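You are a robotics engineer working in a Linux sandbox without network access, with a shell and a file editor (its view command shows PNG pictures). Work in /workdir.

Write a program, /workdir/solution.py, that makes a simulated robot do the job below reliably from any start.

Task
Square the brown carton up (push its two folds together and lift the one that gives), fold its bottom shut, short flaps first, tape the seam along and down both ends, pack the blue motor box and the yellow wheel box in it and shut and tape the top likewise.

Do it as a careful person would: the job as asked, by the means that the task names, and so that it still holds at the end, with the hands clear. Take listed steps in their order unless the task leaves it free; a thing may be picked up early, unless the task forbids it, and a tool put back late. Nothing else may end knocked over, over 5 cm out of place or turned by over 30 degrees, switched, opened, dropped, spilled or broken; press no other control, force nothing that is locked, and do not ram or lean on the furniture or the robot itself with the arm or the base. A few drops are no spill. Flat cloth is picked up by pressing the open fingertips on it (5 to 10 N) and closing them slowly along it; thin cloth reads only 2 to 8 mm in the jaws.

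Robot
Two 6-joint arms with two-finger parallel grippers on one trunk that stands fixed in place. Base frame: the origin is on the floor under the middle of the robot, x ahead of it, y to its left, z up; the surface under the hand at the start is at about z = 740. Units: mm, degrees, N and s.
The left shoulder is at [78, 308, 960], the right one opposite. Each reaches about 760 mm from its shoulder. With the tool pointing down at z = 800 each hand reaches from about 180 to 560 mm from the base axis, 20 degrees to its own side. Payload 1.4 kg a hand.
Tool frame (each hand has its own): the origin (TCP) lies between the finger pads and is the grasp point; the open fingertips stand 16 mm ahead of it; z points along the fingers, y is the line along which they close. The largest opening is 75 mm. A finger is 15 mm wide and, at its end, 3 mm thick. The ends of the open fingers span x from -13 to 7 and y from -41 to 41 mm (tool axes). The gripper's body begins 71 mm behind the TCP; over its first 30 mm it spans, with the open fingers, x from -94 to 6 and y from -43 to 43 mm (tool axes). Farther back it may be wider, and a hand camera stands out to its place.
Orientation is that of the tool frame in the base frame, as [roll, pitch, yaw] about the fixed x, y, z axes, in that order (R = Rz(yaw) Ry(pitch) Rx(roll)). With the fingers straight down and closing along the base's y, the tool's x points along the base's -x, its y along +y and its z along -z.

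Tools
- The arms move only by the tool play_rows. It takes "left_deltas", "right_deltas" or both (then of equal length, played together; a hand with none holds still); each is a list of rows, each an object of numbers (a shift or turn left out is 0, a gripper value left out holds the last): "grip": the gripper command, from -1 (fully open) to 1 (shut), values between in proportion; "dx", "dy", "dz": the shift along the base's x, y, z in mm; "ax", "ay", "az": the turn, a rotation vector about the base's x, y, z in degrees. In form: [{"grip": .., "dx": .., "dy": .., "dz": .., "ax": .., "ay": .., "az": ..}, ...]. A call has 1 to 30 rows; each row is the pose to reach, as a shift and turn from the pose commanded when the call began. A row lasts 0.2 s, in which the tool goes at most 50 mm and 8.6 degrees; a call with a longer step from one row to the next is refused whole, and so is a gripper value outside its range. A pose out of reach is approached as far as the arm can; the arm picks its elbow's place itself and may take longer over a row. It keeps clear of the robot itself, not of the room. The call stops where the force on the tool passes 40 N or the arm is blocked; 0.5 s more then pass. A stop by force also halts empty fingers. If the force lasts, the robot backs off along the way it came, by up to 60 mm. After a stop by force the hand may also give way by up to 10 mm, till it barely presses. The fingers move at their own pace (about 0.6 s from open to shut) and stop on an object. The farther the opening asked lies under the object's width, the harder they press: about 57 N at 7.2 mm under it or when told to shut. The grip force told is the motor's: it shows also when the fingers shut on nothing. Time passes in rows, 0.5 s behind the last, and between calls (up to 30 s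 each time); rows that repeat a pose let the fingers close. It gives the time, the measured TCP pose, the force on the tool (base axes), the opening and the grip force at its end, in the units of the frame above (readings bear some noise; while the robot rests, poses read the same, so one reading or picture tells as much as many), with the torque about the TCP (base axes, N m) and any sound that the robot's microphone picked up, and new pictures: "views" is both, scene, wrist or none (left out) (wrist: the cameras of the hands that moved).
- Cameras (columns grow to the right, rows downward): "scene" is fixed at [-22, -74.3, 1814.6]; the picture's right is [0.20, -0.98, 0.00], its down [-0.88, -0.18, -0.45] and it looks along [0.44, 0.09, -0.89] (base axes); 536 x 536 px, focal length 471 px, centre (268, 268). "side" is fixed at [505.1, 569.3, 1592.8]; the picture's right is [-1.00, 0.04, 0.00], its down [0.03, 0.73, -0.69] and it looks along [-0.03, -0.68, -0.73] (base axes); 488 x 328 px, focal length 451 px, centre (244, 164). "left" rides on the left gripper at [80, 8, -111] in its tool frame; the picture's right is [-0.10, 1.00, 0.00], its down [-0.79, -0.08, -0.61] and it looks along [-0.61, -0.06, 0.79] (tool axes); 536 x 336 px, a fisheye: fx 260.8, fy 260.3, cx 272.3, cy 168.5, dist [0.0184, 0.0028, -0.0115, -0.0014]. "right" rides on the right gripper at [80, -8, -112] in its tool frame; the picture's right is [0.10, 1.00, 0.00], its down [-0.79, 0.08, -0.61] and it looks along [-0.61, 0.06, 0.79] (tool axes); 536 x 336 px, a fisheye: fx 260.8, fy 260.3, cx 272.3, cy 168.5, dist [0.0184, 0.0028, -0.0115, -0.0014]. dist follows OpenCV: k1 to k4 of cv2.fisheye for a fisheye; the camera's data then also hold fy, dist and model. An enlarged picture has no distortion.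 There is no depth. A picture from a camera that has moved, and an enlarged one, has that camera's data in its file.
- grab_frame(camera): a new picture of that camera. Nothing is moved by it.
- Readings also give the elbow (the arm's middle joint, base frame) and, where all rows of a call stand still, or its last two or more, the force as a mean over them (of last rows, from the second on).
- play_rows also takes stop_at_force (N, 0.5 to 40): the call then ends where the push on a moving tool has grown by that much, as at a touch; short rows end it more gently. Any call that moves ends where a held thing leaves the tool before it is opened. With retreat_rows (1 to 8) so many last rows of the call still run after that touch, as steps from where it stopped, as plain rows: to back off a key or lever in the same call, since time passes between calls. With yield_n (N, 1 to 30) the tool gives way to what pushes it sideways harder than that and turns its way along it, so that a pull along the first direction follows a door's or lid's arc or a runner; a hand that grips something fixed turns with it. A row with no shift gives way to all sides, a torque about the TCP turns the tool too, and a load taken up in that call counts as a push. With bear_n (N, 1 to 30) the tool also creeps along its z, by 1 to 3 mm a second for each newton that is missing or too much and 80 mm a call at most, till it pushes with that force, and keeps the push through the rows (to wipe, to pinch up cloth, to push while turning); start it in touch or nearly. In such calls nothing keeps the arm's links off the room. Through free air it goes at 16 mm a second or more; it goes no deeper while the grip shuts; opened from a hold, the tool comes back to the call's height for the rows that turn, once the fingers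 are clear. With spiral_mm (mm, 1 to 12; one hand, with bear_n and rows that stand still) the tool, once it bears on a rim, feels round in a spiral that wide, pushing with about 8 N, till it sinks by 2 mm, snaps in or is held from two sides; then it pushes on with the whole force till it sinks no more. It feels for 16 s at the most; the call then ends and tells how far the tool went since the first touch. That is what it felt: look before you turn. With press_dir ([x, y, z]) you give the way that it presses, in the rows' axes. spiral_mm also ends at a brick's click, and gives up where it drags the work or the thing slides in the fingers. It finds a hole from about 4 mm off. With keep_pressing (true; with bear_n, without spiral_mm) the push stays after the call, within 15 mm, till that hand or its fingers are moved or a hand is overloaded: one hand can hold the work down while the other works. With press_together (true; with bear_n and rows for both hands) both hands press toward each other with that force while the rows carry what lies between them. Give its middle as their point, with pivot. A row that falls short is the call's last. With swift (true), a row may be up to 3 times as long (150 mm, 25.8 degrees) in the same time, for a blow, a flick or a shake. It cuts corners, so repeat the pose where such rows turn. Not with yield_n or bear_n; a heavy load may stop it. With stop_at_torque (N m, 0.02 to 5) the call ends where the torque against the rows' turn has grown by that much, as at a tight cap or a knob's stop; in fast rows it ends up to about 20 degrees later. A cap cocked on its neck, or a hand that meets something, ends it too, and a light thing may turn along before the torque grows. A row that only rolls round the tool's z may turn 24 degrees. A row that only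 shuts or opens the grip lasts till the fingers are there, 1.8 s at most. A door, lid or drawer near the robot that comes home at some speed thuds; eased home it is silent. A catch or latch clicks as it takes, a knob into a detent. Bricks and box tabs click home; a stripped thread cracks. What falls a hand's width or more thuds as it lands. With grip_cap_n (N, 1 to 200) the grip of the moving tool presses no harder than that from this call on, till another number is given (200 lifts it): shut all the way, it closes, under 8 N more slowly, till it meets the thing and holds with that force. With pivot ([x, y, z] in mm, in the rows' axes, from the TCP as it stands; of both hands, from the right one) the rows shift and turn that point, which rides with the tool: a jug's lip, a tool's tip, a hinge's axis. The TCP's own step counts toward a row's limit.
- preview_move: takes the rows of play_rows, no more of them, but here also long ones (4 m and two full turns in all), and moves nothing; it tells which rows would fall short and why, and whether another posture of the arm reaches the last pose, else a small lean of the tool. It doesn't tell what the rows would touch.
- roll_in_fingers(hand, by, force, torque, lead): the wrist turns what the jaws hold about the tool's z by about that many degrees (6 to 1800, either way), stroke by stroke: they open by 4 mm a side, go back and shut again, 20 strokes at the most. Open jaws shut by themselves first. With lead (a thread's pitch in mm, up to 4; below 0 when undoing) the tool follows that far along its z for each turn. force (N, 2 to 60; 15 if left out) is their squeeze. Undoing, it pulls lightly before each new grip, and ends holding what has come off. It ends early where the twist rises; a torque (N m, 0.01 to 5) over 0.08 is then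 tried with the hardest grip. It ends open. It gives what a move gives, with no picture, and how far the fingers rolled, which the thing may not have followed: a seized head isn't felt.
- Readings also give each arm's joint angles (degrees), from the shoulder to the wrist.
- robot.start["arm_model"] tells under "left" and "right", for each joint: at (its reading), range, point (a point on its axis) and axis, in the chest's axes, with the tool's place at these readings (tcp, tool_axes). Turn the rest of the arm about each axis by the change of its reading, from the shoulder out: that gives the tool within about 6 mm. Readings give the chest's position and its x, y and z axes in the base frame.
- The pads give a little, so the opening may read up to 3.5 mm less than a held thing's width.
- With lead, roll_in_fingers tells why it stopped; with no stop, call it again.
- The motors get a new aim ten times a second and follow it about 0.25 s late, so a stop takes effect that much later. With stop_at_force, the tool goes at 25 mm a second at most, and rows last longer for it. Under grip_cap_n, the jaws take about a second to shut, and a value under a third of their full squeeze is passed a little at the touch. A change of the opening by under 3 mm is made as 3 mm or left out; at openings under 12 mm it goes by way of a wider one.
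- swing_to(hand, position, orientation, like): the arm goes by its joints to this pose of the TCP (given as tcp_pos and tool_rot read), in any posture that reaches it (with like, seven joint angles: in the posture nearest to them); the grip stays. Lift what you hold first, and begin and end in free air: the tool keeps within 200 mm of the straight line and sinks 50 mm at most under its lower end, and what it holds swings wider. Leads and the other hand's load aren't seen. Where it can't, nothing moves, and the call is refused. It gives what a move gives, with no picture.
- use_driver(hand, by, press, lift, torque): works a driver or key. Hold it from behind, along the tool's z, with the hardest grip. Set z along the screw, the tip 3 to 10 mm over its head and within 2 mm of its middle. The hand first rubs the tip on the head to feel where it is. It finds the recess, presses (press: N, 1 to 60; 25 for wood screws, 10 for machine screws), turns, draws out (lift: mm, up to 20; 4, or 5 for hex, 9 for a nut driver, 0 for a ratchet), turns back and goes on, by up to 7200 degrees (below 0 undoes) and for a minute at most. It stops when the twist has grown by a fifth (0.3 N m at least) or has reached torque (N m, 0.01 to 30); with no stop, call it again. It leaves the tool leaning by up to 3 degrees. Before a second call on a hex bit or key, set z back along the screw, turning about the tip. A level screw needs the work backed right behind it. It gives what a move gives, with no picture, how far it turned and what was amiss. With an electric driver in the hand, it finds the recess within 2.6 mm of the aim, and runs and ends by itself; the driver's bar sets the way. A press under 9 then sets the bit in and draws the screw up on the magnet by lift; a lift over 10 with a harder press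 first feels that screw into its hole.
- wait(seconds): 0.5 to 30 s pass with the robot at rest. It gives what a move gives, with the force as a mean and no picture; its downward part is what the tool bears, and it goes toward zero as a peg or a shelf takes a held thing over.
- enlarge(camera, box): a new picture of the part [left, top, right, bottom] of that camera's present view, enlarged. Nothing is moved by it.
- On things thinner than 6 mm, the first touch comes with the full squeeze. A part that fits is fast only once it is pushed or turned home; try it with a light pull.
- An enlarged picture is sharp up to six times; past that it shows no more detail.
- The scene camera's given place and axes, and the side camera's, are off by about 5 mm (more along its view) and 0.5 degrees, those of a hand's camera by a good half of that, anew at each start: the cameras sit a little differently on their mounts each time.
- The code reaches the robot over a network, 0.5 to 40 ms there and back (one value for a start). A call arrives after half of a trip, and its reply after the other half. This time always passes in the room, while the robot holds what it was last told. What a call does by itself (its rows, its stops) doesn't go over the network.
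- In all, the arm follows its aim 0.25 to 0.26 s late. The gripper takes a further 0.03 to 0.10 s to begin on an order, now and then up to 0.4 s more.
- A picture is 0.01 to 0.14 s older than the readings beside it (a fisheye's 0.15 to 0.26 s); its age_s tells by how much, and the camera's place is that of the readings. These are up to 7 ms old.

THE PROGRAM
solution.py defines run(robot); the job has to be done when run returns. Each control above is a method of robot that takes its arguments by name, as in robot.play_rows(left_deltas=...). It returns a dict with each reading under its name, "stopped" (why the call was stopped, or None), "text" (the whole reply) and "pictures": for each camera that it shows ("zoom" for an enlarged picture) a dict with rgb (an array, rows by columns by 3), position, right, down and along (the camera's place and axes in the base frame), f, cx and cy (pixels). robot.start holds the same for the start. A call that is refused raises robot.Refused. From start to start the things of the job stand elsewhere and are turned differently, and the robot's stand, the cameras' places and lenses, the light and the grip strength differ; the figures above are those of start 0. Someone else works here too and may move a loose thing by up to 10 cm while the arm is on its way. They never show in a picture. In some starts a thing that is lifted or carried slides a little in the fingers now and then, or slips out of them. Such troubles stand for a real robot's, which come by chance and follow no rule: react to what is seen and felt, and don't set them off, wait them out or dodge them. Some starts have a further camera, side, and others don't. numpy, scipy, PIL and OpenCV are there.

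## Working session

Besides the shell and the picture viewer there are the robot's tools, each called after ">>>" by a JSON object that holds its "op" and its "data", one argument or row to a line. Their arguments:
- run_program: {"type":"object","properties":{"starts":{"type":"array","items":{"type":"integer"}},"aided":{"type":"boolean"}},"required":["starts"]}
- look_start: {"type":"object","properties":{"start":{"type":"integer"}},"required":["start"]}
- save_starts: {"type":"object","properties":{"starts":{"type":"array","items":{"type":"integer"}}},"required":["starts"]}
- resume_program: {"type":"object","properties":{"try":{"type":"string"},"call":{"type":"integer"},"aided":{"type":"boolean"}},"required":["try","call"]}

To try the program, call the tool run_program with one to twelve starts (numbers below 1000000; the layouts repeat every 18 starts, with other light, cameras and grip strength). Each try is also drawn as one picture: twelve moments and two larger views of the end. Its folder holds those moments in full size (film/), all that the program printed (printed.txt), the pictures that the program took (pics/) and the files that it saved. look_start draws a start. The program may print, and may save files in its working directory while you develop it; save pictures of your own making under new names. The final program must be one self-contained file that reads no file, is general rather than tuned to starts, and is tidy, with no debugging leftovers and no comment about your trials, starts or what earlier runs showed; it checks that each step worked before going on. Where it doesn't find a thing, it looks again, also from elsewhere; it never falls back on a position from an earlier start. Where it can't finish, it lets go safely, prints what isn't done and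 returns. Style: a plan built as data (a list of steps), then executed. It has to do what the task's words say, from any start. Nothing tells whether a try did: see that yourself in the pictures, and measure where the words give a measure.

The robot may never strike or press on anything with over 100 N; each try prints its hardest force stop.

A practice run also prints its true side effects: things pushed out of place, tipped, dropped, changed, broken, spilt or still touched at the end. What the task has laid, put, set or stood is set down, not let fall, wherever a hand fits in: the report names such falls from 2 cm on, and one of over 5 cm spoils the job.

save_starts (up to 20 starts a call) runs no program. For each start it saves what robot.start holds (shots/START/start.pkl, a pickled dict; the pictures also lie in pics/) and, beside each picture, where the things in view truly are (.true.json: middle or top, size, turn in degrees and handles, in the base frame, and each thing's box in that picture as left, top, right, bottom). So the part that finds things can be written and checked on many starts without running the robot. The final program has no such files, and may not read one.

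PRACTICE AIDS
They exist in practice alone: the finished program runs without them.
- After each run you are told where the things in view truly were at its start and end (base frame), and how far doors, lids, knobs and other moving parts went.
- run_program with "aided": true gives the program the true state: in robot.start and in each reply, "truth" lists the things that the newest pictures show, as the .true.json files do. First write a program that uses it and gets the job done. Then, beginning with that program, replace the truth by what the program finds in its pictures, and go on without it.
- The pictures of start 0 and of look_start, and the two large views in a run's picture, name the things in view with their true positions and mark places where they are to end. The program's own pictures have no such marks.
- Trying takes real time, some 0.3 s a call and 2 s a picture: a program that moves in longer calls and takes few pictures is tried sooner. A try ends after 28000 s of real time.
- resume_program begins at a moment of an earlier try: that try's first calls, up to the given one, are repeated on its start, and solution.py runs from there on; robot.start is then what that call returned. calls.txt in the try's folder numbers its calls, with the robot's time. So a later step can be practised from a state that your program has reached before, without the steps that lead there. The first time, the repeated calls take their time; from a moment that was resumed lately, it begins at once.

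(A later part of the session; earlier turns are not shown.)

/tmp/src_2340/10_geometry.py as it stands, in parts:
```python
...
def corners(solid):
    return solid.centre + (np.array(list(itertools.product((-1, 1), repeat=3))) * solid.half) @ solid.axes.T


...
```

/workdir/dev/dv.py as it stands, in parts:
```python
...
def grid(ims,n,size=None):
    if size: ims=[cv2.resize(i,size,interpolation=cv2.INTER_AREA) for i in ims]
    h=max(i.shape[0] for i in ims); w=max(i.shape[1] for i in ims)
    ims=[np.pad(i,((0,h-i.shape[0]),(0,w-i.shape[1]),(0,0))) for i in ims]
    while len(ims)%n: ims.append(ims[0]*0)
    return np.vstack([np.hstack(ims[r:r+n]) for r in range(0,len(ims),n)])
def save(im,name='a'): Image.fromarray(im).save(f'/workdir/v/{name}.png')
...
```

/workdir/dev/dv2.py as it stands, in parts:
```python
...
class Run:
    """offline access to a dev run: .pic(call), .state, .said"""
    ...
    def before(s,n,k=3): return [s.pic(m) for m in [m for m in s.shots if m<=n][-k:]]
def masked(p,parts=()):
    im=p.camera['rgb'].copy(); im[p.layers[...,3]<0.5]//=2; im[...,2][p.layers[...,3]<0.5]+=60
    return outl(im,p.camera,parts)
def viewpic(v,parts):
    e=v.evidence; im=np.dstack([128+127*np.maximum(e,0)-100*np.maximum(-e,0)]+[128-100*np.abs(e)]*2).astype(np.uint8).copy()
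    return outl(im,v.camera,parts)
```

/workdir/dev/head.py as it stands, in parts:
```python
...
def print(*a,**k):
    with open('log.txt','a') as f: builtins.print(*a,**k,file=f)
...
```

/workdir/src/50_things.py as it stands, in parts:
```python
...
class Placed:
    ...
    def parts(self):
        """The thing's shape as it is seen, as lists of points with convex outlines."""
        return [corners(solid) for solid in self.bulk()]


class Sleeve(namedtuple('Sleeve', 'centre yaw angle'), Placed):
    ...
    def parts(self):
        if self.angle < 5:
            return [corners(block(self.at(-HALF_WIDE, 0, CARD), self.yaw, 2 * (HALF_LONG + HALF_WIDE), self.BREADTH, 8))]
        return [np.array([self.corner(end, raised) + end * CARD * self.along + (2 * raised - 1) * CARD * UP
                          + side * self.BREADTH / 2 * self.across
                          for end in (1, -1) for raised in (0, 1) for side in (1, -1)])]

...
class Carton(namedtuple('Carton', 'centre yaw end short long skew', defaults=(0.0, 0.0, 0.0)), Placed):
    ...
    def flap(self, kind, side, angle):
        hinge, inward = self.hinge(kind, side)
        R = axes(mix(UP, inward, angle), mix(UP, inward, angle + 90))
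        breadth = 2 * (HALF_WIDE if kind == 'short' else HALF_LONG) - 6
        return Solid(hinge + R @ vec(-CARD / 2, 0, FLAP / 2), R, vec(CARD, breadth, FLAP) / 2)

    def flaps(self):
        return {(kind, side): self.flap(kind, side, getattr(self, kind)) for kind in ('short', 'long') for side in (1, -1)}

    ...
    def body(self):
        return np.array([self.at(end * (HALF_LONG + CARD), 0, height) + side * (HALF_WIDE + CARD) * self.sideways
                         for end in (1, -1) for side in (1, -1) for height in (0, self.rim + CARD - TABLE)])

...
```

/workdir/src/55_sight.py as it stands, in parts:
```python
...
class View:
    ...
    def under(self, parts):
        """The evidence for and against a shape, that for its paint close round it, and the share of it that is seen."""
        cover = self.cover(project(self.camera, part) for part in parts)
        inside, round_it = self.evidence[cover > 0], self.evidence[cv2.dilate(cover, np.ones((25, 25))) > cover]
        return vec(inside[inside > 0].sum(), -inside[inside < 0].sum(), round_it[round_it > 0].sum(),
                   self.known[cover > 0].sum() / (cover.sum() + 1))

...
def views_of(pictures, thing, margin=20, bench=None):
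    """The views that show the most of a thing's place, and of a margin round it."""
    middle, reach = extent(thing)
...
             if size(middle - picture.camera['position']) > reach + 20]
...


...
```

```bash
cd /workdir; for s in 18 19 20 24 34; do echo == $s; grep -n -i -E "short|Could|TROUBLE" runs/068_start$s/log.txt | cut -c1-200 | head -12; done
```

```text
== 18
57:[252] 7 fold the short bottom flaps t=515
59:  [265] short |l p[463. -18. 902.] e[ -1. -17.  12.] F[-4.  1. 16.] w40 |r p[ 436. -168.  898.] e[ 4. 13.  2.] F[-6.  2. -0.] w40 
61:   short [[5, 20], [40, 95]]
62:Could not fold the short bottom flaps: the short flaps do not stay down.
69:  line 2090, in fold_short
70:    self.check_flaps('short', 55 if self.carton.end == 'top' else 75)
73:    raise Trouble(f'the {kind} flaps do not stay down')
75:TROUBLE in 7 : the short flaps do not stay down
80:  [296] short |l p[459. -12. 899.] e[ -3. -12.  10.] F[-3.  2. 13.] w38 |r p[ 433. -171.  898.] e[2. 9. 2.] F[-1.  3.  2.] w39 
82:   short [[5, 20], [40, 95]]
83:Could not fold the short bottom flaps: the short flaps do not stay down.
90:  line 2090, in fold_short
== 19
51:[225] 7 fold the short bottom flaps t=440
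55:  [247] short |l p[495. -56. 903.] e[ -1. -20.  13.] F[-7.  3. 10.] w40 |r p[ 461. -208.  898.] e[ 4. 13.  2.] F[-7.  3. -1.] w40 
57:   short [[0, 5], [40, 95]]
58:Could not fold the short bottom flaps: the short flaps do not stay down.
65:  line 2090, in fold_short
66:    self.check_flaps('short', 55 if self.carton.end == 'top' else 75)
69:    raise Trouble(f'the {kind} flaps do not stay down')
71:TROUBLE in 7 : the short flaps do not stay down
76:  [277] short |l p[492. -54. 902.] e[ -3. -16.  11.] F[-4.  3.  9.] w40 |r p[ 459. -216.  899.] e[2. 7. 3.] F[-5.  2.  3.] w40 
78:   short [[0, 10], [45, 95]]
79:Could not fold the short bottom flaps: the short flaps do not stay down.
86:  line 2090, in fold_short
== 20
55:[233] 7 fold the short bottom flaps t=459
57:  [246] short |l p[440.  37. 899.] e[  1. -16.   2.] F[-3. -2. -0.] w40 |r p[ 428. -123.  901.] e[ 8. 17.  5.] F[-3.  4.  4.] w39 
59:   short [[5, 25], [35, 55]]
60:Could not fold the short bottom flaps: the short flaps do not stay down.
67:  line 2090, in fold_short
68:    self.check_flaps('short', 55 if self.carton.end == 'top' else 75)
71:    raise Trouble(f'the {kind} flaps do not stay down')
73:TROUBLE in 7 : the short flaps do not stay down
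78:  [277] short |l p[443.  41. 898.] e[  3. -11.   3.] F[-4. -0.  2.] w40 |r p[ 432. -130.  898.] e[2. 8. 2.] F[7. 3. 4.] w39 
80:   short [[5, 25], [35, 95]]
81:Could not fold the short bottom flaps: the short flaps do not stay down.
88:  line 2090, in fold_short
== 24
46:[201] 7 fold the short bottom flaps t=418
50:  [233] short |l p[504. -60. 902.] e[  4. -26.  24.] F[-1.  1. 20.] w40 |r p[ 464. -209.  898.] e[ 3. 13.  1.] F[-0.  4. -0.] w40 
52:   short [[0, 10], [35, 95]]
53:Could not fold the short bottom flaps: the short flaps do not stay down.
60:  line 2090, in fold_short
61:    self.check_flaps('short', 55 if self.carton.end == 'top' else 75)
64:    raise Trouble(f'the {kind} flaps do not stay down')
66:TROUBLE in 7 : the short flaps do not stay down
71:  [263] short |l p[501. -58. 896.] e[  3. -25.  25.] F[-4.  2. 21.] w40 |r p[ 460. -214.  899.] e[2. 9. 3.] F[-3.  3.  4.] w39 
73:   short [[0, 10], [30, 95]]
74:Could not fold the short bottom flaps: the short flaps do not stay down.
81:  line 2090, in fold_short
== 34
53:[229] 7 fold the short bottom flaps t=454
55:  [242] short |l p[460. -26. 901.] e[ -3. -14.   9.] F[ 3. -6. 11.] w40 |r p[ 435. -186.  899.] e[ 7. 13.  2.] F[4. 4. 2.] w40 
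57:   short [[0, 10], [30, 95]]
58:Could not fold the short bottom flaps: the short flaps do not stay down.
65:  line 2090, in fold_short
66:    self.check_flaps('short', 55 if self.carton.end == 'top' else 75)
69:    raise Trouble(f'the {kind} flaps do not stay down')
71:TROUBLE in 7 : the short flaps do not stay down
76:  [272] short |l p[466. -27. 902.] e[ -3. -13.  12.] F[-3.  2. 11.] w39 |r p[ 433. -188.  897.] e[4. 9. 2.] F[-3.  2. -0.] w40 
78:   short [[5, 10], [30, 95]]
79:Could not fold the short bottom flaps: the short flaps do not stay down.
86:  line 2090, in fold_short
```

```bash
cd /workdir; cat src/55_sight.py
```

```text
# -------------------------------------------------------------------------------------------- sight

# Range of hues, and the strength of colour at which a paint begins.
PAINTS = {'card': (-72, -38, 0.2), 'print': (-72, -38, 0.13), 'red': (-28, 20, 0.45),
          'yellow': (-105, -70, 0.3), 'blue': (100, 160, 0.28)}


def project(camera, points):
    """Pixels of points in a camera's picture."""
    x, y, z = (dot(points - camera['position'], np.asarray(camera[axis])) for axis in ('right', 'down', 'along'))
    scale = 1 / np.maximum(z, 1e-3)
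    if camera.get('model') == 'fisheye':
        off = np.hypot(x, y) + 1e-9
        angle = np.minimum(np.arctan2(off, z), 1.45)
        scale = angle * np.polyval([*camera['dist'][::-1], 1], angle ** 2) / off
    return np.stack([camera['cx'] + camera['f'] * x * scale,
                     camera['cy'] + camera.get('fy', camera['f']) * y * scale], -1) - 0.5


def draw(canvas, pixels, value=1):
    """Fills the convex outline of some pixels."""
    cv2.fillConvexPoly(canvas, cv2.convexHull((np.clip(pixels, -5000, 5000) * 16).astype(np.int32)), value, shift=4)


class Picture:
    """A camera's picture as hue and strength of colour, with the convex parts that hide some of it."""

    def __init__(self, camera, screens):
        self.camera, self.screens = camera, screens
        rgb = cv2.GaussianBlur(camera['rgb'].astype(np.float32), (0, 0), 0.6)
        light = np.log(rgb + 2)
        tint = light[..., [0, 2]] - light[..., 1:2]
        grey = (np.abs(tint).max(-1) < 0.16) & (rgb[..., 1] > 50) & (rgb.max(-1) < 250)
        if grey.any():
            tint -= np.median(tint[grey], 0)
        hidden = np.zeros(rgb.shape[:2], np.uint8)
        for part in screens:
            if size(part.mean(0) - camera['position']) < 45:
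                continue
            if len(part) == 8:
                part = np.linspace(part[:, None], part[None], 9).reshape(-1, 3)
            part = part[dot(unit(part - camera['position']), camera['along']) > 0.2]
            if len(part) > 2:
                draw(hidden, project(camera, part))
        self.layers = np.dstack([tint, rgb.max(-1), (1 - hidden) * (rgb.max(-1) > 14)]).astype(np.float32)

    def sample(self, points):
        """Two tints, brightness, and whether the sight is free, for rows of points."""
        pixels = project(self.camera, points).astype(np.float32)
        return cv2.remap(self.layers, pixels[..., 0], pixels[..., 1], cv2.INTER_LINEAR)


def evidence(layers, paint):
    """1 where a paint is, -1 where it is not, and 0 where that cannot be seen."""
    low, high, least = PAINTS[paint]
    hue, bright = atan2(layers[..., 1], layers[..., 0]), layers[..., 2]
    found = np.clip((size(layers[..., :2]) / least - 0.6) / 0.8, 0, 1) * (hue > low) * (hue < high) * (bright > 22)
    return (found - (1 - found) * layers[..., 3] * (bright > 45)).astype(np.float32)


def shifted(points, pivot, moves):
    """Points after each of some moves, which are a shift along x and y and a turn about a pivot."""
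    return (points - pivot) @ turn(-moves[:, 2:] * UP) + pivot + (moves * FLAT)[:, None]


def after(thing, move):
    return thing._replace(centre=thing.centre + move * FLAT, yaw=thing.yaw + move[2])


def same_place(a, b, shift=8, angle=3):
    return size(a.centre - b.centre) < shift and abs(a.yaw - b.yaw) < angle


def extent(thing):
    """The middle of a thing's shape, and how far the shape reaches from there."""
    points = np.vstack(thing.parts())
    middle = (points.min(0) + points.max(0)) / 2
    return middle, size(points - middle).max()


class View:
    """The part of a picture around a point, as evidence for a paint. What speaks against the paint counts
    less far from it, where something unknown may be in the way. If the bench is given, paint that is seen
    beyond the table's edge counts less too."""
    PIXELS = 220

    def __init__(self, picture, centre, span, paint, bench=None):
        eye, n = picture.camera['position'], self.PIXELS
        R = axes(centre - eye, picture.camera['right'])
        self.camera = dict(position=eye, right=R[:, 0], down=R[:, 1], along=R[:, 2], cx=n / 2, cy=n / 2,
                           f=n * max(size(centre - eye) / span, 0.4))
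        steps = (np.arange(n) + 0.5 - n / 2) / self.camera['f']
        rays = R[:, 2] + steps[None, :, None] * R[:, 0] + steps[:, None, None] * R[:, 1]
        found = evidence(picture.sample(eye + rays), paint)
        away = cv2.distanceTransform((found < 0.5).astype(np.uint8), cv2.DIST_L2, 3)
        self.evidence = np.where(found < 0, found * (0.35 + 0.65 * np.exp(-away / 12)), found)
        self.known = np.abs(found)
        if bench:
            beyond = bench.margin(eye + rays * (TABLE - eye[2]) / np.minimum(rays[..., 2:], -0.01)) < 0
            self.evidence[beyond & (found > 0)] *= 0.25

    def cover(self, outlines):
        canvas = np.zeros((self.PIXELS, self.PIXELS), np.uint8)
        for pixels in outlines:
            draw(canvas, pixels)
        return canvas

    def under(self, parts):
        """The evidence for and against a shape, that for its paint close round it, and the share of it that is seen."""
        cover = self.cover(project(self.camera, part) for part in parts)
        inside, round_it = self.evidence[cover > 0], self.evidence[cv2.dilate(cover, np.ones((25, 25))) > cover]
        return vec(inside[inside > 0].sum(), -inside[inside < 0].sum(), round_it[round_it > 0].sum(),
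                   self.known[cover > 0].sum() / (cover.sum() + 1))

    def scores(self, parts, pivot, moves):
        """The evidence under a shape for each of some shifts and turns of it."""
        cuts = np.cumsum([len(part) for part in parts])[:-1]
        covers = (self.cover(np.split(pixels, cuts)) for pixels in project(self.camera, shifted(np.vstack(parts), pivot, moves)))
        return np.array([cv2.mean(self.evidence, cover)[0] * cv2.countNonZero(cover) for cover in covers])


def views_of(pictures, thing, margin=20, bench=None):
    """The views that show the most of a thing's place, and of a margin round it."""
    middle, reach = extent(thing)
    views = [View(picture, middle, 2.1 * reach + 2 * margin, thing.paint, bench) for picture in pictures
             if size(middle - picture.camera['position']) > reach + 20]
    return sorted(views, key=lambda view: -view.known.mean() * (0.5 - view.camera['along'][2]))[:3]


class Match(namedtuple('Match', 'thing score seen share', defaults=(0, 0, 0))):
    """How well a thing fits: the share of it that the best view shows, and how far shape and paint coincide."""

    @property
    def likely(self):
        return self.seen > 0.1 and self.share > 0.6

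    @property
    def good(self):
        return self.seen > (0.4 if self.thing.paint == 'card' else 0.7) and self.share > 0.72


def fit(views, thing, spread=(8, 8, 3), starts=((0, 0, 0),), rounds=10):
    """Shifts and turns a thing till its shape covers the most of its paint."""
    if not views:
        return Match(thing)
    parts = thing.parts()
    thing = after(thing, search(lambda moves: -sum(view.scores(parts, thing.centre, moves) for view in views),
                                starts, vec(*spread), rounds, crowd=40))
    found = np.array([view.under(thing.parts()) for view in views])
    paint, lack, spill, _ = found.sum(0)
    return Match(thing, paint - lack, found[:, 3].max(), paint / (paint + lack + spill + 1))


def locate(pictures, thing, stray=110, turns=(-24, -12, 0, 12, 24), bench=None):
    """A thing that should be near the place where it was last known."""
    match = fit(views_of(pictures, thing, bench=bench), thing)
    if not (match.good and match.share > 0.88 and size(match.thing.centre - thing.centre) < 12):
        middle, reach = extent(thing)
        lever, step = (thing.centre - middle) * FLAT, min(0.5 * reach, 44)
        starts = [shift + turn(UP * yaw) @ lever - lever + yaw * UP for yaw in turns
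                  for shift in lattice(0 * UP, step * round(stray / step), step)]
        thing = fit(views_of(pictures, thing, stray, bench), thing, (step / 2, step / 2, 8), starts).thing
        match = fit(views_of(pictures, thing, bench=bench), thing)
    return match


def choose(pictures, things):
    """That one of some things which the pictures show near its place."""
    best = things[0]
    if len(things) > 1:
        views = views_of(pictures, best, 110)
        best = max((fit(views, thing, (20, 20, 8), lattice(0 * UP, 80, 40), rounds=8) for thing in things),
                   key=lambda match: match.score).thing
    return locate(pictures, best)


def seek(pictures, bench, thing, turns):
    """The best match for a thing anywhere on the table."""
    middle, reach = extent(thing)
    s, t = np.meshgrid(np.arange(-576, 577, 6.0), np.arange(-276, 277, 6.0))
    table = bench.at(s[..., None], t[..., None], middle[2] - TABLE)
    found = np.array([evidence(picture.sample(table), thing.paint) for picture in pictures])
    found = np.where(found < 0, 0.2 * found, found).sum(0) / (np.abs(found).sum(0) + 0.5)
    core, surround = (cv2.GaussianBlur(found, (0, 0), k * min(reach / 18, 10)) for k in (1, 3))
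    blobs = core - np.maximum(surround, 0)
    matches = []
    while len(matches) < 3 and blobs.max() > 0.05 and not any(match.good for match in matches):
        spot = table.reshape(-1, 3)[blobs.argmax()]
        blobs[size(table - spot) < reach] = -1
        matches.append(locate(pictures, after(thing, (spot - middle) * FLAT), 0.45 * reach, turns, bench))
    return max(matches, key=lambda match: (match.good, match.likely, match.share), default=Match(thing))


def flap_angles(views, carton, kind):
    """For each of two flaps, the angles at which it fits the carton's outline about as well as at the best one."""
    angles, ranges = np.arange(0, 96, 5), []
    for side in (1, -1):
        others = [corners(solid) for key, solid in carton.flaps().items() if key != (kind, side)] + [carton.body()]
        scores = np.array([sum(view.under(others + [corners(carton.flap(kind, side, angle))]) @ (1, -1, 0, 0) for view in views)
                           for angle in angles])
        ranges.append(angles[scores > scores.max() - 40][[0, -1]])
    return np.array(ranges)


def tape_contrast(pictures, carton, spots):
    """For spots on the carton's middle line: how much more orange it is there than on either side."""
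    contrast, body = np.zeros(len(spots)), carton.bulk()
    for picture in pictures:
        layers = picture.sample(spots[:, None] + np.arange(-70, 71, 2)[:, None] * carton.across)
        facing = distance(spots + 40 * unit(picture.camera['position'] - spots), body) > 10
        clear = facing[:, None] & (layers[..., 3] > 0.9) & (evidence(layers, 'print') > 0.5)
        orange = np.where(clear, layers[..., :2] @ (0.43, -0.9), np.nan)
        for k in range(27, 44):
            sides = np.maximum(orange[:, k - 24:k - 16].mean(1), orange[:, k + 17:k + 25].mean(1))
            contrast = np.fmax(contrast, orange[:, k - 7:k + 8].mean(1) - sides)
    return contrast


# The leaflet's eight drawings: from the middle of its foot to the right and up, half width, half height.
DRAWINGS = vec((-148, 200, 41, 36), (-50, 210, 44, 48), (49, 217, 40, 42), (150, 215, 46, 38),
               (-150, 73, 44, 38), (-51, 74, 45, 28), (50, 74, 45, 28), (150, 66, 45, 33))


def find_board(picture):
    """The leaflet, by the pattern of its drawings, and how well that matches."""
    board = Board(0 * UP, 90)

    def pattern(step):
        spots = np.array([(x, y) for x in np.arange(-205, 206, step) for y in np.arange(5, 300, step)])
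        drawn = (np.abs(spots[:, None] - DRAWINGS[:, :2]) < DRAWINGS[:, 2:]).all(-1).any(-1)
        points, weights = board.spot(*spots.T), (drawn - drawn.mean()) / len(spots)

        def cost(moves):
            return -evidence(picture.sample(shifted(points, board.centre, moves)), 'print') @ weights
        return cost

    coarse, fine = pattern(20.5), pattern(8.2)
    grid = np.array([[(x, y, yaw) for x in range(200, 900, 25) for y in range(-650, 651, 25)] for yaw in range(-75, 76, 7)])
    costs = np.concatenate([coarse(moves) for moves in grid])
    move = search(fine, grid.reshape(-1, 3)[np.argsort(costs)[:40]], vec(12, 12, 3), crowd=50)
    return after(board, move), -fine(move[None])[0]


def find_bench(pictures, board):
    """The table on which the leaflet stands, by the step in brightness at its front edge and its ends."""
    usual = Bench(board.at(0, -85) * FLAT, board.yaw, board)
    front, side = np.linspace(-560, 560, 57), np.linspace(-270, 230, 26)
    inner, outer = ([usual.at(s, -Bench.DEPTH / 2 - out) for s in front]
                    + [usual.at(end * (Bench.LENGTH / 2 + out), s) for end in (1, -1) for s in side] for out in (-9, 9))

    def cost(moves):
        steps = 0
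        for picture, weight in pictures:
            a, b = (picture.sample(shifted(np.array(points), usual.centre, moves)) for points in (inner, outer))
            step = np.log((a[..., 2] + 5) / (b[..., 2] + 5)) + size(b[..., :2]) - size(a[..., :2])
            steps = steps + weight * (np.clip(step, -0.1, 0.4) * np.minimum(a[..., 3], b[..., 3])).sum(-1)
        return (dot(moves * FLAT, usual.along) / 100) ** 2 + (dot(moves * FLAT, usual.across) / 50) ** 2 \
            + (moves[:, 2] / 4) ** 2 - steps

    grid = np.array([s * usual.along + t * usual.across + yaw * UP for s in range(-120, 121, 15)
                     for t in range(-75, 76, 15) for yaw in (-4, -2, 0, 2, 4)])
    return after(usual, search(cost, grid, vec(6, 6, 0.7), rounds=6, crowd=40))
```

```bash
cd /workdir; cat src/50_things.py | sed -n 60,244p; cat dev/dv2.py
```

```text
    short and long are the angles of the upper flaps, and skew is how far the short walls are off square."""
    paint = 'card'
    faces = (0, 90, 180, 270)

    @property
    def rim(self):
        return RIM[self.end]

    @property
    def push_height(self):
        return self.rim - TABLE - 25

    @property
    def pinch_height(self):
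        return self.rim - TABLE - (10 if self.end == 'top' else 35)

    @property
    def sideways(self):
        return heading(self.yaw + self.skew - 90)

    @property
    def lid(self):
        return self.centre + UP * (self.rim + 2 * CARD)

    def hinge(self, kind, side):
        """Middle of an upper flap's hinge, and the level direction in which the flap folds."""
        if kind == 'short':
            return self.centre + side * HALF_LONG * self.along + self.rim * UP, -side * heading(self.yaw + self.skew)
        return self.centre + side * HALF_WIDE * self.sideways + (self.rim + CARD) * UP, -side * self.across

    def flap(self, kind, side, angle):
        hinge, inward = self.hinge(kind, side)
        R = axes(mix(UP, inward, angle), mix(UP, inward, angle + 90))
        breadth = 2 * (HALF_WIDE if kind == 'short' else HALF_LONG) - 6
        return Solid(hinge + R @ vec(-CARD / 2, 0, FLAP / 2), R, vec(CARD, breadth, FLAP) / 2)

    def flaps(self):
        return {(kind, side): self.flap(kind, side, getattr(self, kind)) for kind in ('short', 'long') for side in (1, -1)}

    def solids(self):
        walls = []
        for kind, side in self.flaps():
            hinge, inward = self.hinge(kind, side)
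            drop = hinge[2] - TABLE
            walls.append(Solid(hinge - inward * CARD / 2 - UP * drop / 2, axes(UP, inward),
                               vec(CARD / 2, (HALF_WIDE if kind == 'short' else HALF_LONG) + CARD, drop / 2)))
        return walls + list(self.flaps().values())

    def body(self):
        return np.array([self.at(end * (HALF_LONG + CARD), 0, height) + side * (HALF_WIDE + CARD) * self.sideways
                         for end in (1, -1) for side in (1, -1) for height in (0, self.rim + CARD - TABLE)])

    def parts(self):
        return [self.body(), *map(corners, self.flaps().values())]

    def shaft(self):
        """The open carton as a well with thick sides."""
        height = self.rim + CARD + FLAP - TABLE
        return [block(hinge * FLAT - inward * 50 + UP * (TABLE + height / 2), bearing(inward), 100, 400, height)
                for kind in ('short', 'long') for hinge, inward in (self.hinge(kind, side) for side in (1, -1))]

    def bulk(self):
        height = self.rim + 2 * CARD + FLAP * max(cos(self.long), cos(self.short), 0) - TABLE
        return [block(self.centre + UP * (TABLE + height / 2), self.yaw,
                      2 * (HALF_LONG + CARD), 2 * (HALF_WIDE + CARD), height)]


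class Box(namedtuple('Box', 'centre yaw lengths paint'), Placed):
    def bulk(self):
        return [block(self.at(0, 0, self.lengths[2] / 2), self.yaw, *self.lengths)]


BOXES = {'blue motor box': Box(0 * UP, 0, (85.0, 52.0, 48.0), 'blue'),
         'yellow wheel box': Box(0 * UP, 0, (75.0, 50.0, 40.0), 'yellow')}


class Grip(namedtuple('Grip', 'hand flip pitch offset twist roll', defaults=(0, 0))):
    """A hold across a box's width: the tool is pitched about the jaws' line, shifted along the box,
    and, where nothing else reaches, twisted or rolled a little."""

    @property
    def cost(self):
        return 0.004 * self.pitch ** 2 + 0.02 * self.offset ** 2 + 0.15 * self.twist ** 2 + 0.25 * self.roll ** 2

    def pose(self, box):
        R = turn(UP * (box.yaw + self.flip + self.twist)) @ turn(vec(self.roll, 0, 0)) @ axes(-UP, vec(1, 0, 0))
        depth = np.interp(abs(self.pitch), (45, 63), (10, 4))
        return box.at(self.offset * cos(self.flip), 0, box.lengths[2] - depth), R @ turn(vec(0, self.pitch, 0))

    def load(self, box):
        tcp, R = self.pose(box)
        return np.array([(*((box.at(s, 0, box.lengths[2] / 2) - tcp) @ R), 32) for s in (-20, 20)])


# The tape gun in its own frame: x from the handle to the head, z along the roll's axle.
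GUN_HEIGHT = TABLE + 29
BOSS = TABLE + 69                                              # height of the TCP on the roll's boss
HUB, ROLLER, GUN_MASS = vec(36, 8.5, 0), vec(141.5, -50.5, 0), vec(25, 0, 0)
GUN_WEIGHT, GUN_WIDTH, BOSS_WIDTH = 4.0, 22.0, 27.0
GUN_PARTS = [corners(block(vec(-88, -17, -5), 0, 130, 19, 38)),
             HUB + 38 * heading(np.arange(0, 360, 20)) + 24 * UP]
GUN_BALLS = vec((-138, -17, -3, 19), (-105, -17, -3, 19), (-72, -17, -3, 19), (36, 8.5, 0, 56), (90, -25, 0, 34),
                (141.5, -50.5, -18, 12), (141.5, -50.5, 18, 12))


class Hold(namedtuple('Hold', 'place tilt cost')):
    """A hold on the gun's handle. Farther back and more tilted it is less firm, but keeps the hand higher."""

    @property
    def grip(self):
        return vec(self.place, -17, -3)

    @property
    def tool(self):
        return axes(mix(-UP, vec(1, 0, 0), self.tilt), vec(1, 0, 0))

    def in_hand(self, points):
        return (points - self.grip) @ self.tool

    @property
    def load(self):
        return np.column_stack([self.in_hand(GUN_BALLS[:, :3]), GUN_BALLS[:, 3]])

    @property
    def weight(self):
        return self.in_hand(GUN_MASS), GUN_WEIGHT


HOLDS = Hold(-38, 15, 0), Hold(-60, 22, 20), Hold(-80, 29, 40)


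class Gun(namedtuple('Gun', 'centre yaw')):
    """The tape gun, lying on its side. It is known by its red parts, the handle and the roll's hub."""
    paint = 'red'

    def place(self, point):
        return self.centre + UP * GUN_HEIGHT + point @ turn(-UP * self.yaw)

    def parts(self):
        return [self.place(part) for part in GUN_PARTS]

    def bulk(self):
        return [block(self.place(vec(*middle)), self.yaw, *lengths) for middle, lengths in (
            ((36, 8.5, -2), (104, 104, 54)), ((-88, -17, -5), (130, 24, 44)), ((115, -35, 0), (80, 56, 56)))]


class Board(namedtuple('Board', 'centre yaw'), Placed):
    """The leaflet on its stand, given by the middle of its foot."""
    LEAN = 30

    @property
    def normal(self):
        return mix(UP, self.across, self.LEAN - 90)

    def spot(self, right, up):
        return self.at(0, 0, 4) - right[..., None] * self.along + up[..., None] * mix(UP, self.across, self.LEAN)

    def bulk(self):
        R = axes(mix(UP, self.across, self.LEAN), self.across)
        return [Solid(self.at() + R @ vec(30, 0, 152), R, vec(32, 214, 158)),
                block(self.at(0, 140, 80), self.yaw, 428, 110, 160)]


class Bench(namedtuple('Bench', 'centre yaw board'), Placed):
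    """The table, whose long axis points to the left, and what stands round it."""
    LENGTH, DEPTH = 1200.0, 600.0
    # From the table's middle, to the left and back: back wall, left wall, its shelf and brackets, cabinet.
    AROUND = (((-1500, 305, 0), (1500, 500, 2000)), ((630, -1500, 0), (900, 500, 2000)),
              ((515, -320, 1215), (700, 300, 2000)), ((580, -310, 1030), (700, 300, 1215)),
              ((-1200, -600, 0), (-790, 300, 2000)))

    def inset(self, points):
        """How far points lie behind the table's front edge."""
        return dot(points - self.centre, self.across) + self.DEPTH / 2

    def margin(self, points):
        """How far points lie from the nearest edge of the table."""
        return np.minimum(self.DEPTH / 2 - np.abs(dot(points - self.centre, self.across)),
                          self.LENGTH / 2 - np.abs(dot(points - self.centre, self.along)))

    def bulk(self):
        return self.board.bulk() + [block(self.at(*(vec(*low) + high) / 2) - TABLE * UP, self.yaw, *(vec(*high) - low))
                                    for low, high in self.AROUND]


import sys,pickle,json,glob,os,time
for _f in sorted(glob.glob('/workdir/src/*.py')): exec(compile(open(_f).read(),_f,'exec'))
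from PIL import Image
_s=open('/workdir/dev/dv.py').read(); exec(_s[_s.index('from PIL'):])
exec(open('/workdir/dev/cam.py').read().replace('project(','proj('))
TRUTHS=json.load(open('/workdir/dev/truths.json'))
def truth(i): return TRUTHS[str(i%18)]
def layout(i):
    T=truth(i); ins=T['brown carton inside']; yaw=ins['yaw']%180
    for n,off in (('brown carton',0),('brown carton left wall',-35),('brown carton back wall',170),('brown carton right wall',205)):
        if n in T: c=vec(*T[n]['centre'][:2],0)+heading(yaw)*off; break
    B={7:(740,-3,-87.5),9:(729,0,-90),17:(705,20,-90)}.get(i%18) or (*T['leaflet']['centre'][:2],T['leaflet']['yaw'])
    inward=heading(B[2]+90); board=Board(vec(B[0],B[1],0)-96*inward,B[2]+180); bench=Bench(board.at(0,-100)*FLAT,board.yaw,board)
    g=T['red tape gun']; gun=Gun(vec(*g['centre'][:2],0),g['yaw'])
    boxes={k:BOXES[k]._replace(centre=vec(*T[k]['centre'][:2],0),yaw=T[k]['yaw']) for k in BOXES}
    return bench,Sleeve(c,yaw,2),gun,boxes

np.set_printoptions(precision=1,suppress=True,linewidth=170)
def screens_of(r):
    S=[corners(TRUNK[0]._replace(half=TRUNK[0].half+12))]+[corners(s) for s in TRUNK[2:]]
    for h in SIDE:
        R=Rotation.from_euler('xyz',r[h+'_tool_rot'],degrees=True).as_matrix()
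        S+=arm_parts(h,joints(h,np.array(r[h+'_tcp_pos']),R)[0],r[h+'_width'])
    return S
def shot(i,cam='scene'):
    s=start(i); return Picture(s['pictures'][cam],screens_of(s))
def outl(im,cam,parts,col=(0,255,0)):
    for p in parts: cv2.polylines(im,[cv2.convexHull((np.clip(project(cam,p),-5000,5000)*16).astype(np.int32))],True,col,1,cv2.LINE_AA,4)
    return im
def runpics(d):
    """[(call, path, camera, truth dict, readings)] for pictures of a dev run"""
    L=[json.loads(l) for l in open(d+'/truth.jsonl')]; L=[l for l in L if l[0]>L[0][0] or len(l[1])==1]
    F=[f for f in sorted(glob.glob(d+'/pics/*.png')) if not os.path.basename(f).startswith('000')]
    out=[]
    for l,f in zip(L,F):
        assert l[1][0] in f,(l[:2],f)
        out.append((l[0],f,l[1][0],{t['name']:t for t in l[2]},{h+k:v for h in SIDE for k,v in zip(('_tcp_pos','_tool_rot','_width'),l[3][h])}))
    return out
def wristpic(f,i,width=75):
    cam=loadpic(f); h='left' if 'left' in f else 'right'; s=start(i); c0=s['pictures'][h]
    M=lambda c:np.column_stack([c['right'],c['down'],c['along']])
    R0=Rotation.from_euler('xyz',s[h+'_tool_rot'],degrees=True).as_matrix()
    R=M(cam)@M(c0).T@R0; tcp=cam['position']-R@(R0.T@(c0['position']-np.array(s[h+'_tcp_pos'])))
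    return Picture(cam,arm_parts(h,joints(h,tcp,R)[0],width)),tcp,R
from scipy.optimize import least_squares
def camM(c): return np.column_stack([c['right'],c['down'],c['along']])
def movecam(c,x):
    M=turn(x[3:6])@camM(c); return {**c,'position':c['position']+x[:3],'right':M[:,0],'down':M[:,1],'along':M[:,2]}
def truecam(c,things):
    obs=[]
    for t in things:
        if 'box' not in t or 'size' not in t or 'centre' not in t or t.get('tilt') or 'carton' in t['name']: continue
        P=corners(block(vec(*t['centre']),t['yaw'],*t['size']))
        d=unit(P-c['position'])@c['along']
        if d.min()>0.25: obs.append((P,vec(*t['box']),t['name']))
    def res(x):
        cc=movecam(c,x); r=[]
        for P,b,n in obs:
            px=project(cc,P)+0.5; r+=list(np.r_[px.min(0),px.max(0)]-b)
        return np.r_[r,x[:3]/20,x[3:]/5]
    if len(obs)<2: return None
    s=least_squares(res,np.zeros(6),loss='soft_l1'); cov=np.linalg.inv(s.jac.T@s.jac)*0.25
    return s.x,np.sqrt(np.diag(cov)),s.fun[:-6],[o[2] for o in obs]
OFFSETS.update({h:np.zeros(6) for h in SIDE})
def _dec(x):
    if isinstance(x,list): return [_dec(v) for v in x]
    if not isinstance(x,dict): return x
    if 'NT' in x: return globals()[x['NT']](*_dec(x['v']))
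    if 'A' in x: return np.array(x['A'])
    if 'D' in x: return {k:_dec(v) for k,v in x['D']}
    return tuple(_dec(x['T']))
class Run:
    """offline access to a dev run: .pic(call), .state, .said"""
    def __init__(s,d,cal=True):
        s.d=d=glob.glob(f'/workdir/runs/{d}*')[0] if not d.startswith('/') else d
        s.shots={n:(name,_dec(a)) for n,name,a in map(json.loads,open(d+'/shots.jsonl'))}
        s.states=[(n,_dec(e)) for n,e in json.load(open(d+'/state.json'))] if os.path.exists(d+'/state.json') else []
        s.said=[(n,t,_dec(m),_dec(tr)) for n,t,m,tr in map(json.loads,open(d+'/said.jsonl'))] if os.path.exists(d+'/said.jsonl') else []
        s.eyes=Eyes(None); s.cal=s.states[-1][1] if cal and s.states else None; s.use()
        F=[f for f in sorted(glob.glob(d+'/pics/*.png'),key=lambda f:int(os.path.basename(f).split('_')[0])) if not os.path.basename(f).startswith('000') and 'zoom' not in f]
        s.files=dict(zip(s.shots,F))
    def use(s):
        if s.cal: OFFSETS.update(s.cal['OFFSETS']); s.eyes.__dict__.update(s.cal['eyes_'])
        else: OFFSETS.update({h:np.zeros(6) for h in SIDE})
    def raw(s,n):
        name,arms=s.shots[n]; assert name in s.files[n],(name,s.files[n]); return name,loadpic(s.files[n]),arms
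    def pic(s,n): s.use(); return s.eyes.develop(*s.raw(n))
    def before(s,n,k=3): return [s.pic(m) for m in [m for m in s.shots if m<=n][-k:]]
def masked(p,parts=()):
    im=p.camera['rgb'].copy(); im[p.layers[...,3]<0.5]//=2; im[...,2][p.layers[...,3]<0.5]+=60
    return outl(im,p.camera,parts)
def viewpic(v,parts):
    e=v.evidence; im=np.dstack([128+127*np.maximum(e,0)-100*np.maximum(-e,0)]+[128-100*np.abs(e)]*2).astype(np.uint8).copy()
    return outl(im,v.camera,parts)
```

```bash
cd /workdir; sed -n 38,75p runs/068_start18/log.txt | cut -c1-260; cat dev/head.py
```

```text
  [164] slide |l p[364. -45. 763.] e[1. 0. 3.] F[-0. -1.  4.] w0 |r p[ 493. -248.  768.] e[-2.  1.  4.] F[-3. -0.  4.] w0 
  [165] slide |l p[364. -45. 763.] e[-0.  1.  4.] F[-2.  4.  5.] w0 |r p[ 494. -249.  768.] e[-3.  1.  4.] F[3. 1. 5.] w0 
  [166] slide |l p[348. -47. 763.] e[10.  3.  4.] F[1. 4. 6.] w0 |r p[ 491. -239.  768.] e[-0. -5.  5.] F[ 2. -1.  5.] w0 
  [167] slide |l p[348. -47. 763.] e[10.  4.  4.] F[0. 4. 7.] w0 |r p[ 491. -239.  768.] e[-1. -3.  4.] F[4. 0. 3.] w0 
  [168] slide |l p[348. -47. 763.] e[9. 5. 4.] F[0. 6. 6.] w0 |r p[ 492. -240.  768.] e[-3. -2.  4.] F[-1. -1.  5.] w0 
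  [176] carton [437. -98.] 70 [2] seen 0.99 share 0.97 ERR [-1.  3.] 1.0 w -/2 B 0/0/0/0 T -/0/-/0 t0
  [189] table |l p[481.  44. 748.] e[ 0. -4. 13.] F[-1.  3. 14.] w0 |r p[ 352. -363.  768.] e[-1.  1.  6.] F[ 4. -2. 10.] w75 
   h 9.1 after 10
   span 380.5
  [201] push |l p[478.  38. 749.] e[18. 21.  3.] F[ 7. 20. 17.] w0 |r p[ 366. -305.  845.] e[-18. -34. -20.] F[ -4. -15.   4.] w75 
     x1 [448. -77.] 68 w 24/24 B 0/0/0/0 T 0/0/0/0 t0
  [212] over relief 10 |l p[519. 123. 815.] e[ 3.  7. -6.] F[ 3.  2. -2.] w0 |r p[448. -63. 888.] e[-12. -17.  11.] F[  0. -13.  30.] w75 
  [220] carton [438. -93.] 66 [92] seen 0.98 share 0.93 ERR [3. 8.] -1.6 w 93/93 B 0/0/0/0 T -/0/-/0 t0 <<<
[220] 6 stand it with its bottom up t=452
  [237] carton [438. -93.] 66 [92] seen 0.98 share 0.92 ERR [3. 9.] -1.9 w 93/93 B 0/0/0/0 T -/0/-/0 t0 <<<
  [241] pinched |l p[458.  51. 834.] e[ 4.  4. -2.] F[-2.  2.  1.] w0 |r p[ 348. -201.  834.] e[-1. -1. -1.] F[-2. -3.  2.] w0 
  [243] hanging |l p[498.  37. 962.] e[ 2.  4. -2.] F[ 0.  6. -1.] w0 |r p[ 445. -233.  962.] e[ 0. -1. -2.] F[-3. -2.  0.] w0 
     x2 [377. -72.] 78 w 87/87 B 0/0/0/0 T 0/0/1/0 t104
  [252] carton [472. -96.] 77 ['bottom', 0, 0, 0] seen 0.98 share 0.87 ERR [5. 3.] -0.4 w 91/91 B 0/0/0/0 T 0/0/1/- t90
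[252] 7 fold the short bottom flaps t=515
   margins {'l': (0, 84), 'r': (2, 27)}
  [265] short |l p[463. -18. 902.] e[ -1. -17.  12.] F[-4.  1. 16.] w40 |r p[ 436. -168.  898.] e[ 4. 13.  2.] F[-6.  2. -0.] w40 
  [273] carton [471. -96.] 79 ['bottom', 80, 0, 0] seen 0.98 share 0.90 ERR [4. 2.] 1.0 w 89/89 B 86/91/0/0 T 0/0/1/- t90
   short [[5, 20], [40, 95]]
Could not fold the short bottom flaps: the short flaps do not stay down.
  line 2268, in perform
    step(self, *details)
    
  line 2430, in <lambda>
    if not s.perform(title,lambda s,*a:getattr(s,f.__name__)(*a),*a): shout('GAVE UP in',k); return
                                       
  line 2090, in fold_short
    self.check_flaps('short', 55 if self.carton.end == 'top' else 75)
    
  line 2098, in check_flaps
    raise Trouble(f'the {kind} flaps do not stay down')

TROUBLE in 7 : the short flaps do not stay down


# ===== dev =====
import json,traceback,time as _t,builtins
from PIL import Image
np.set_printoptions(precision=0,suppress=True,linewidth=170)
def print(*a,**k):
    with open('log.txt','a') as f: builtins.print(*a,**k,file=f)
def shout(*a): print(*a); builtins.print(*a)
def enc(x):
    if isinstance(x,tuple) and hasattr(x,'_fields'): return {'NT':type(x).__name__,'v':[enc(v) for v in x]}
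    if isinstance(x,np.ndarray): return {'A':x.tolist()}
    if isinstance(x,dict): return {'D':[[k,enc(v)] for k,v in x.items()]}
    if isinstance(x,tuple): return {'T':[enc(v) for v in x]}
    if isinstance(x,list): return [enc(v) for v in x]
    if isinstance(x,np.generic): return x.item()
    if x is None or isinstance(x,(int,float,str,bool)): return x
    return None
def dec(x):
    if isinstance(x,list): return [dec(v) for v in x]
    if not isinstance(x,dict): return x
    if 'NT' in x: return globals()[x['NT']](*dec(x['v']))
    if 'A' in x: return np.array(x['A'])
    if 'D' in x: return {k:dec(v) for k,v in x['D']}
    return tuple(dec(x['T']))
def jl(name,x):
    with open(name,'a') as f: f.write(json.dumps(x)+'\n')
class Count:
    def __init__(s,r): s.r=r; s.n=BASE; s.start=r.start; s.Refused=getattr(r,'Refused',Exception); s.T={}; s.all={}; s.tr(r.start)
    def tr(s,r):
        if r.get('pictures') and r.get('truth') is not None:
            T={t['name']:t for t in r['truth']}; s.T.update(T); s.all.update(T); jl('truth.jsonl',[s.n,list(r['pictures']),r['truth']])
    def __getattr__(s,k):
        f=getattr(s.r,k)
        def g(**kw):
            if k=='play_rows': s.T={}
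            s.n+=1; r=f(**kw); s.tr(r); return r
        return g
def true_carton(T,prior):
    P=lambda n:vec(*T['brown carton'+n]['centre'])
    ang=[T[k]['now'] for k in('brown carton left wall','brown carton right wall') if k in T] or [180-T[k]['now'] for k in ('brown carton back wall',) if k in T]
    if not ang: return None
    ang=ang[0]; ins=T.get('brown carton inside')
    y=(T.get('brown carton') or ins or {'yaw':prior.yaw})['yaw']; yaw=prior.yaw+wrap(y-prior.yaw,180); a=heading(yaw)
    if isinstance(prior,Sleeve):
        for n,off in (('',0),(' left wall',-120+85*cos(ang)),(' back wall',170*cos(ang)),(' right wall',120+85*cos(ang))):
            if 'brown carton'+n in T: return Sleeve(P(n)*FLAT+a*off,yaw,ang)
    pairs=[(P(u)+P(v))/2 for u,v in(('',' back wall'),(' left wall',' right wall')) if 'brown carton'+u in T and 'brown carton'+v in T]
    if not pairs and not ins: return None
    c=pairs[0]*FLAT if pairs else vec(*ins['top'][:2],0)
    f=lambda ns:np.mean([T[k]['now'] for k in (f'brown carton {n} {prior.end} flap' for n in ns) if k in T] or [-1])
    return Carton(c,yaw,prior.end,f(('left','right')),f(('front','back')))
def true_thing(T,th):
    if isinstance(th,(Sleeve,Carton)): return true_carton(T,th)
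    t=T.get({'red':'red tape gun','blue':'blue motor box','yellow':'yellow wheel box'}[th.paint])
    return t and th._replace(centre=vec(*t['centre'][:2],0),yaw=th.yaw+wrap(t['yaw']-th.yaw,360 if th.paint=='red' else 180))
def angles(T):
    g=lambda *ns:'/'.join('%d'%T[k]['now'] if k in T else '-' for k in('brown carton '+n for n in ns))
    return f"w {g('left wall','right wall')} B {g('left bottom flap','right bottom flap','front bottom flap','back bottom flap')} T {g('left top flap','right top flap','front top flap','back top flap')} t{T.get('brown carton',{}).get('tilt','')}"
HELP=True
class Eyes(Eyes):
    def shoot(s,name):
        r=super().shoot(name); jl('shots.jsonl',[s.hands.robot.n,name,enc(r[2])]); return r
class Dev(Job):
    def __init__(s,robot):
        s.r=Count(robot); super().__init__(s.r); s.k=0; s.S=[]; s.loud=True; s.pairs=[]; s.gauge=(0.,0*UP)
        if STATE:
            d=dec(STATE); s.hands.told=d.pop('told'); OFFSETS.update(d.pop('OFFSETS')); s.eyes.__dict__.update(d.pop('eyes_')); s.__dict__.update(d)
    def keep(s,step):
        d={k:v for k,v in s.__dict__.items() if k not in('r','hands','eyes','k','S','loud','pictures')}; d['told']=s.hands.told; d['step']=step
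        d['eyes_']=dict(askew=s.eyes.askew,seats=s.eyes.seats); d['OFFSETS']=OFFSETS
        s.S.append((s.r.n,enc(d))); json.dump(s.S,open('state.json','w'))
    def log(s,*a):
        if a[0]!='margins' or s.loud or min(m for m,c in a[1].values())<3: print('  ',*a)
    def said(s,tag,m,quiet=False):
        th=m.thing; tr=true_thing(s.r.all if tag.startswith('seek') else s.r.T,th)
        o=f'  [{s.r.n}] {tag} {th.centre[:2]} {th.yaw:.0f} {[v if isinstance(v,str) else round(v) for v in th[2:]] if th.paint=="card" else ""} seen {m.seen:.2f} share {m.share:.2f}'
        if tr:
            if tag.startswith('seek') and m.good and len(s.pairs)<4:
                s.pairs.append((tr.centre,th.centre))
                if len(s.pairs)==4:
                    A,B=np.array(s.pairs).transpose(1,0,2); a,b=A-A.mean(0),B-B.mean(0); w=float(atan2(np.cross(a,b)[:,2].sum(),(a*b).sum()))
                    s.gauge=(w,B.mean(0)-turn(UP*w)@A.mean(0)); print('   gauge %.1f'%w,(B-A).mean(0),'res',(B-A@turn(-UP*w)-s.gauge[1])[:,:2].tolist().__repr__()[:0],np.round(B-A@turn(-UP*w)-s.gauge[1])[:,:2].ravel())
            tr=tr._replace(centre=turn(UP*s.gauge[0])@tr.centre+s.gauge[1],yaw=tr.yaw+s.gauge[0])
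            e=th.centre-tr.centre; o+=f' ERR {e[:2]} {th.yaw-tr.yaw:.1f}'+(' '+angles(s.r.T) if th.paint=='card' and not quiet else '')
            if size(e)>8 or abs(th.yaw-tr.yaw)>4: o+=' <<<'
        jl('said.jsonl',[s.r.n,tag,enc(m),enc(tr)])
        if not quiet or '<<<' in o or not m.good: print(o)
    def helped(s,what,call,prior,tol=15):
        got=call(); tr=true_thing(s.r.T,got)
        if tr is not None:
            tr=tr._replace(centre=turn(UP*s.gauge[0])@tr.centre+s.gauge[1],yaw=tr.yaw+s.gauge[0])
            if size(got.centre-tr.centre)>tol or abs(got.yaw-tr.yaw)>(7 if got.paint=='card' else 16): print('VISIONFAIL',s.r.n,what)
        return got
    def inspect(s,*o):
        s.carton=s.helped('inspect',lambda:Job.inspect(s,*o),s.carton); return s.carton
    def spot(s,name,thing,hand): return s.helped('spot '+name,lambda:Job.spot(s,name,thing,hand),thing)
    def st(s,tag,hs=SIDE):
        o=f'  [{s.r.n}] {tag}'
        for h in hs:
            o+=f" |{h[0]} p{s.hands.place(h,0*UP)} e{s.hands.lag(h)} F{np.array(s.hands.read[h+'_contact_force'])} w{s.hands.width(h):.0f}"
        print(o,s.hands.heard)
    def peek(s,sz=500,force=False):
        if not (s.loud or force) or s.carton is None: return
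        at=s.carton.centre+UP*840; c=CAMS.get('scene') or s.r.start['pictures'].get('scene')
        d=at-c['position']; z=d@c['along']; px=np.array([c['cx']+c['f']*(d@c['right'])/z,c['cy']+c['f']*(d@c['down'])/z])
        H,W=c.get('hw') or c['rgb'].shape[:2]; hs=min(sz/2*c['f']/z,H/2-1); px=np.clip(px,[hs,hs],[W-hs,H-hs])
        p=s.r.enlarge(camera='scene',box=[int(px[0]-hs),int(px[1]-hs),int(px[0]+hs),int(px[1]+hs)])['pictures']['zoom']
        s.k+=1; Image.fromarray(p['rgb']).save(f'x{s.k:02d}.png')
        c=true_carton(s.r.T,s.carton)
        print(f'     x{s.k}',*(() if c is None else (c.centre[:2],round(c.yaw),angles(s.r.T))))
    def troubled(s,e):
        print(''.join(traceback.format_tb(e.__traceback__)[-4:]).replace('File "solution.py", ','').replace('~','').replace('^','')[-600:]); print('TROUBLE in',s.now,':',str(e)[:150]); s.st('now'); s.peek(force=True)
    def steps(s,last,loud=()):
        for k in range(getattr(s,'step',0),last):
            title,f,*a=PLAN[k]; s.keep(k); s.now=k; s.loud=k in loud; print(f'[{s.r.n}] {k} {title} t={s.hands.read.get("t",0):.0f}')
            try:
                if not s.perform(title,lambda s,*a:getattr(s,f.__name__)(*a),*a): shout('GAVE UP in',k); return
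            except Exception as e:
                print(traceback.format_exc()[-900:]); shout('CRASH in',k,title,':',repr(e)); s.st('now'); s.peek(force=True); return
        s.keep(last); shout(f'[{s.r.n}] end t={s.hands.read.get("t",0):.0f}')
```

```bash
cd /workdir; cat > /tmp/a.py <<'E'
exec(open('/workdir/dev/dv2.py').read())
R=Run('068_start18'); P=R.before(273)
m=[x for x in R.said if x[0]==273][0][2]; c=m.thing; print(c)
V=views_of(P,c,60)
ims=[masked(p,c.parts()) for p in P]+[cv2.resize(viewpic(v,c.parts()),(440,440)) for v in V]
save(grid(ims,3))
for side in (1,-1):
    others=[corners(s) for k,s in c.flaps().items() if k!=('short',side)]+[c.body()]
    for v in V: print(side,[int(v.under(others+[corners(c.flap('short',side,a))])@(1,-1,0,0)) for a in range(0,96,10)])
E
python3 /tmp/a.py
```

```text
Carton(centre=array([470.6, -96.3,   0. ]), yaw=78.74591786029157, end='bottom', short=80, long=0.0, skew=0)
1 [7162, 7178, 7178, 7178, 7178, 7178, 7178, 7178, 7178, 7178]
1 [12628, 12668, 12669, 12670, 12670, 12670, 12670, 12670, 12670, 12670]
1 [13647, 13637, 13608, 13522, 13429, 13356, 13328, 13320, 13318, 13318]
-1 [6552, 6858, 7178, 7178, 7178, 7178, 7178, 7178, 7178, 7178]
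-1 [12532, 12544, 12548, 12600, 12630, 12663, 12670, 12670, 12670, 12670]
-1 [13337, 13327, 13327, 13326, 13322, 13318, 13318, 13318, 13318, 13318]
```

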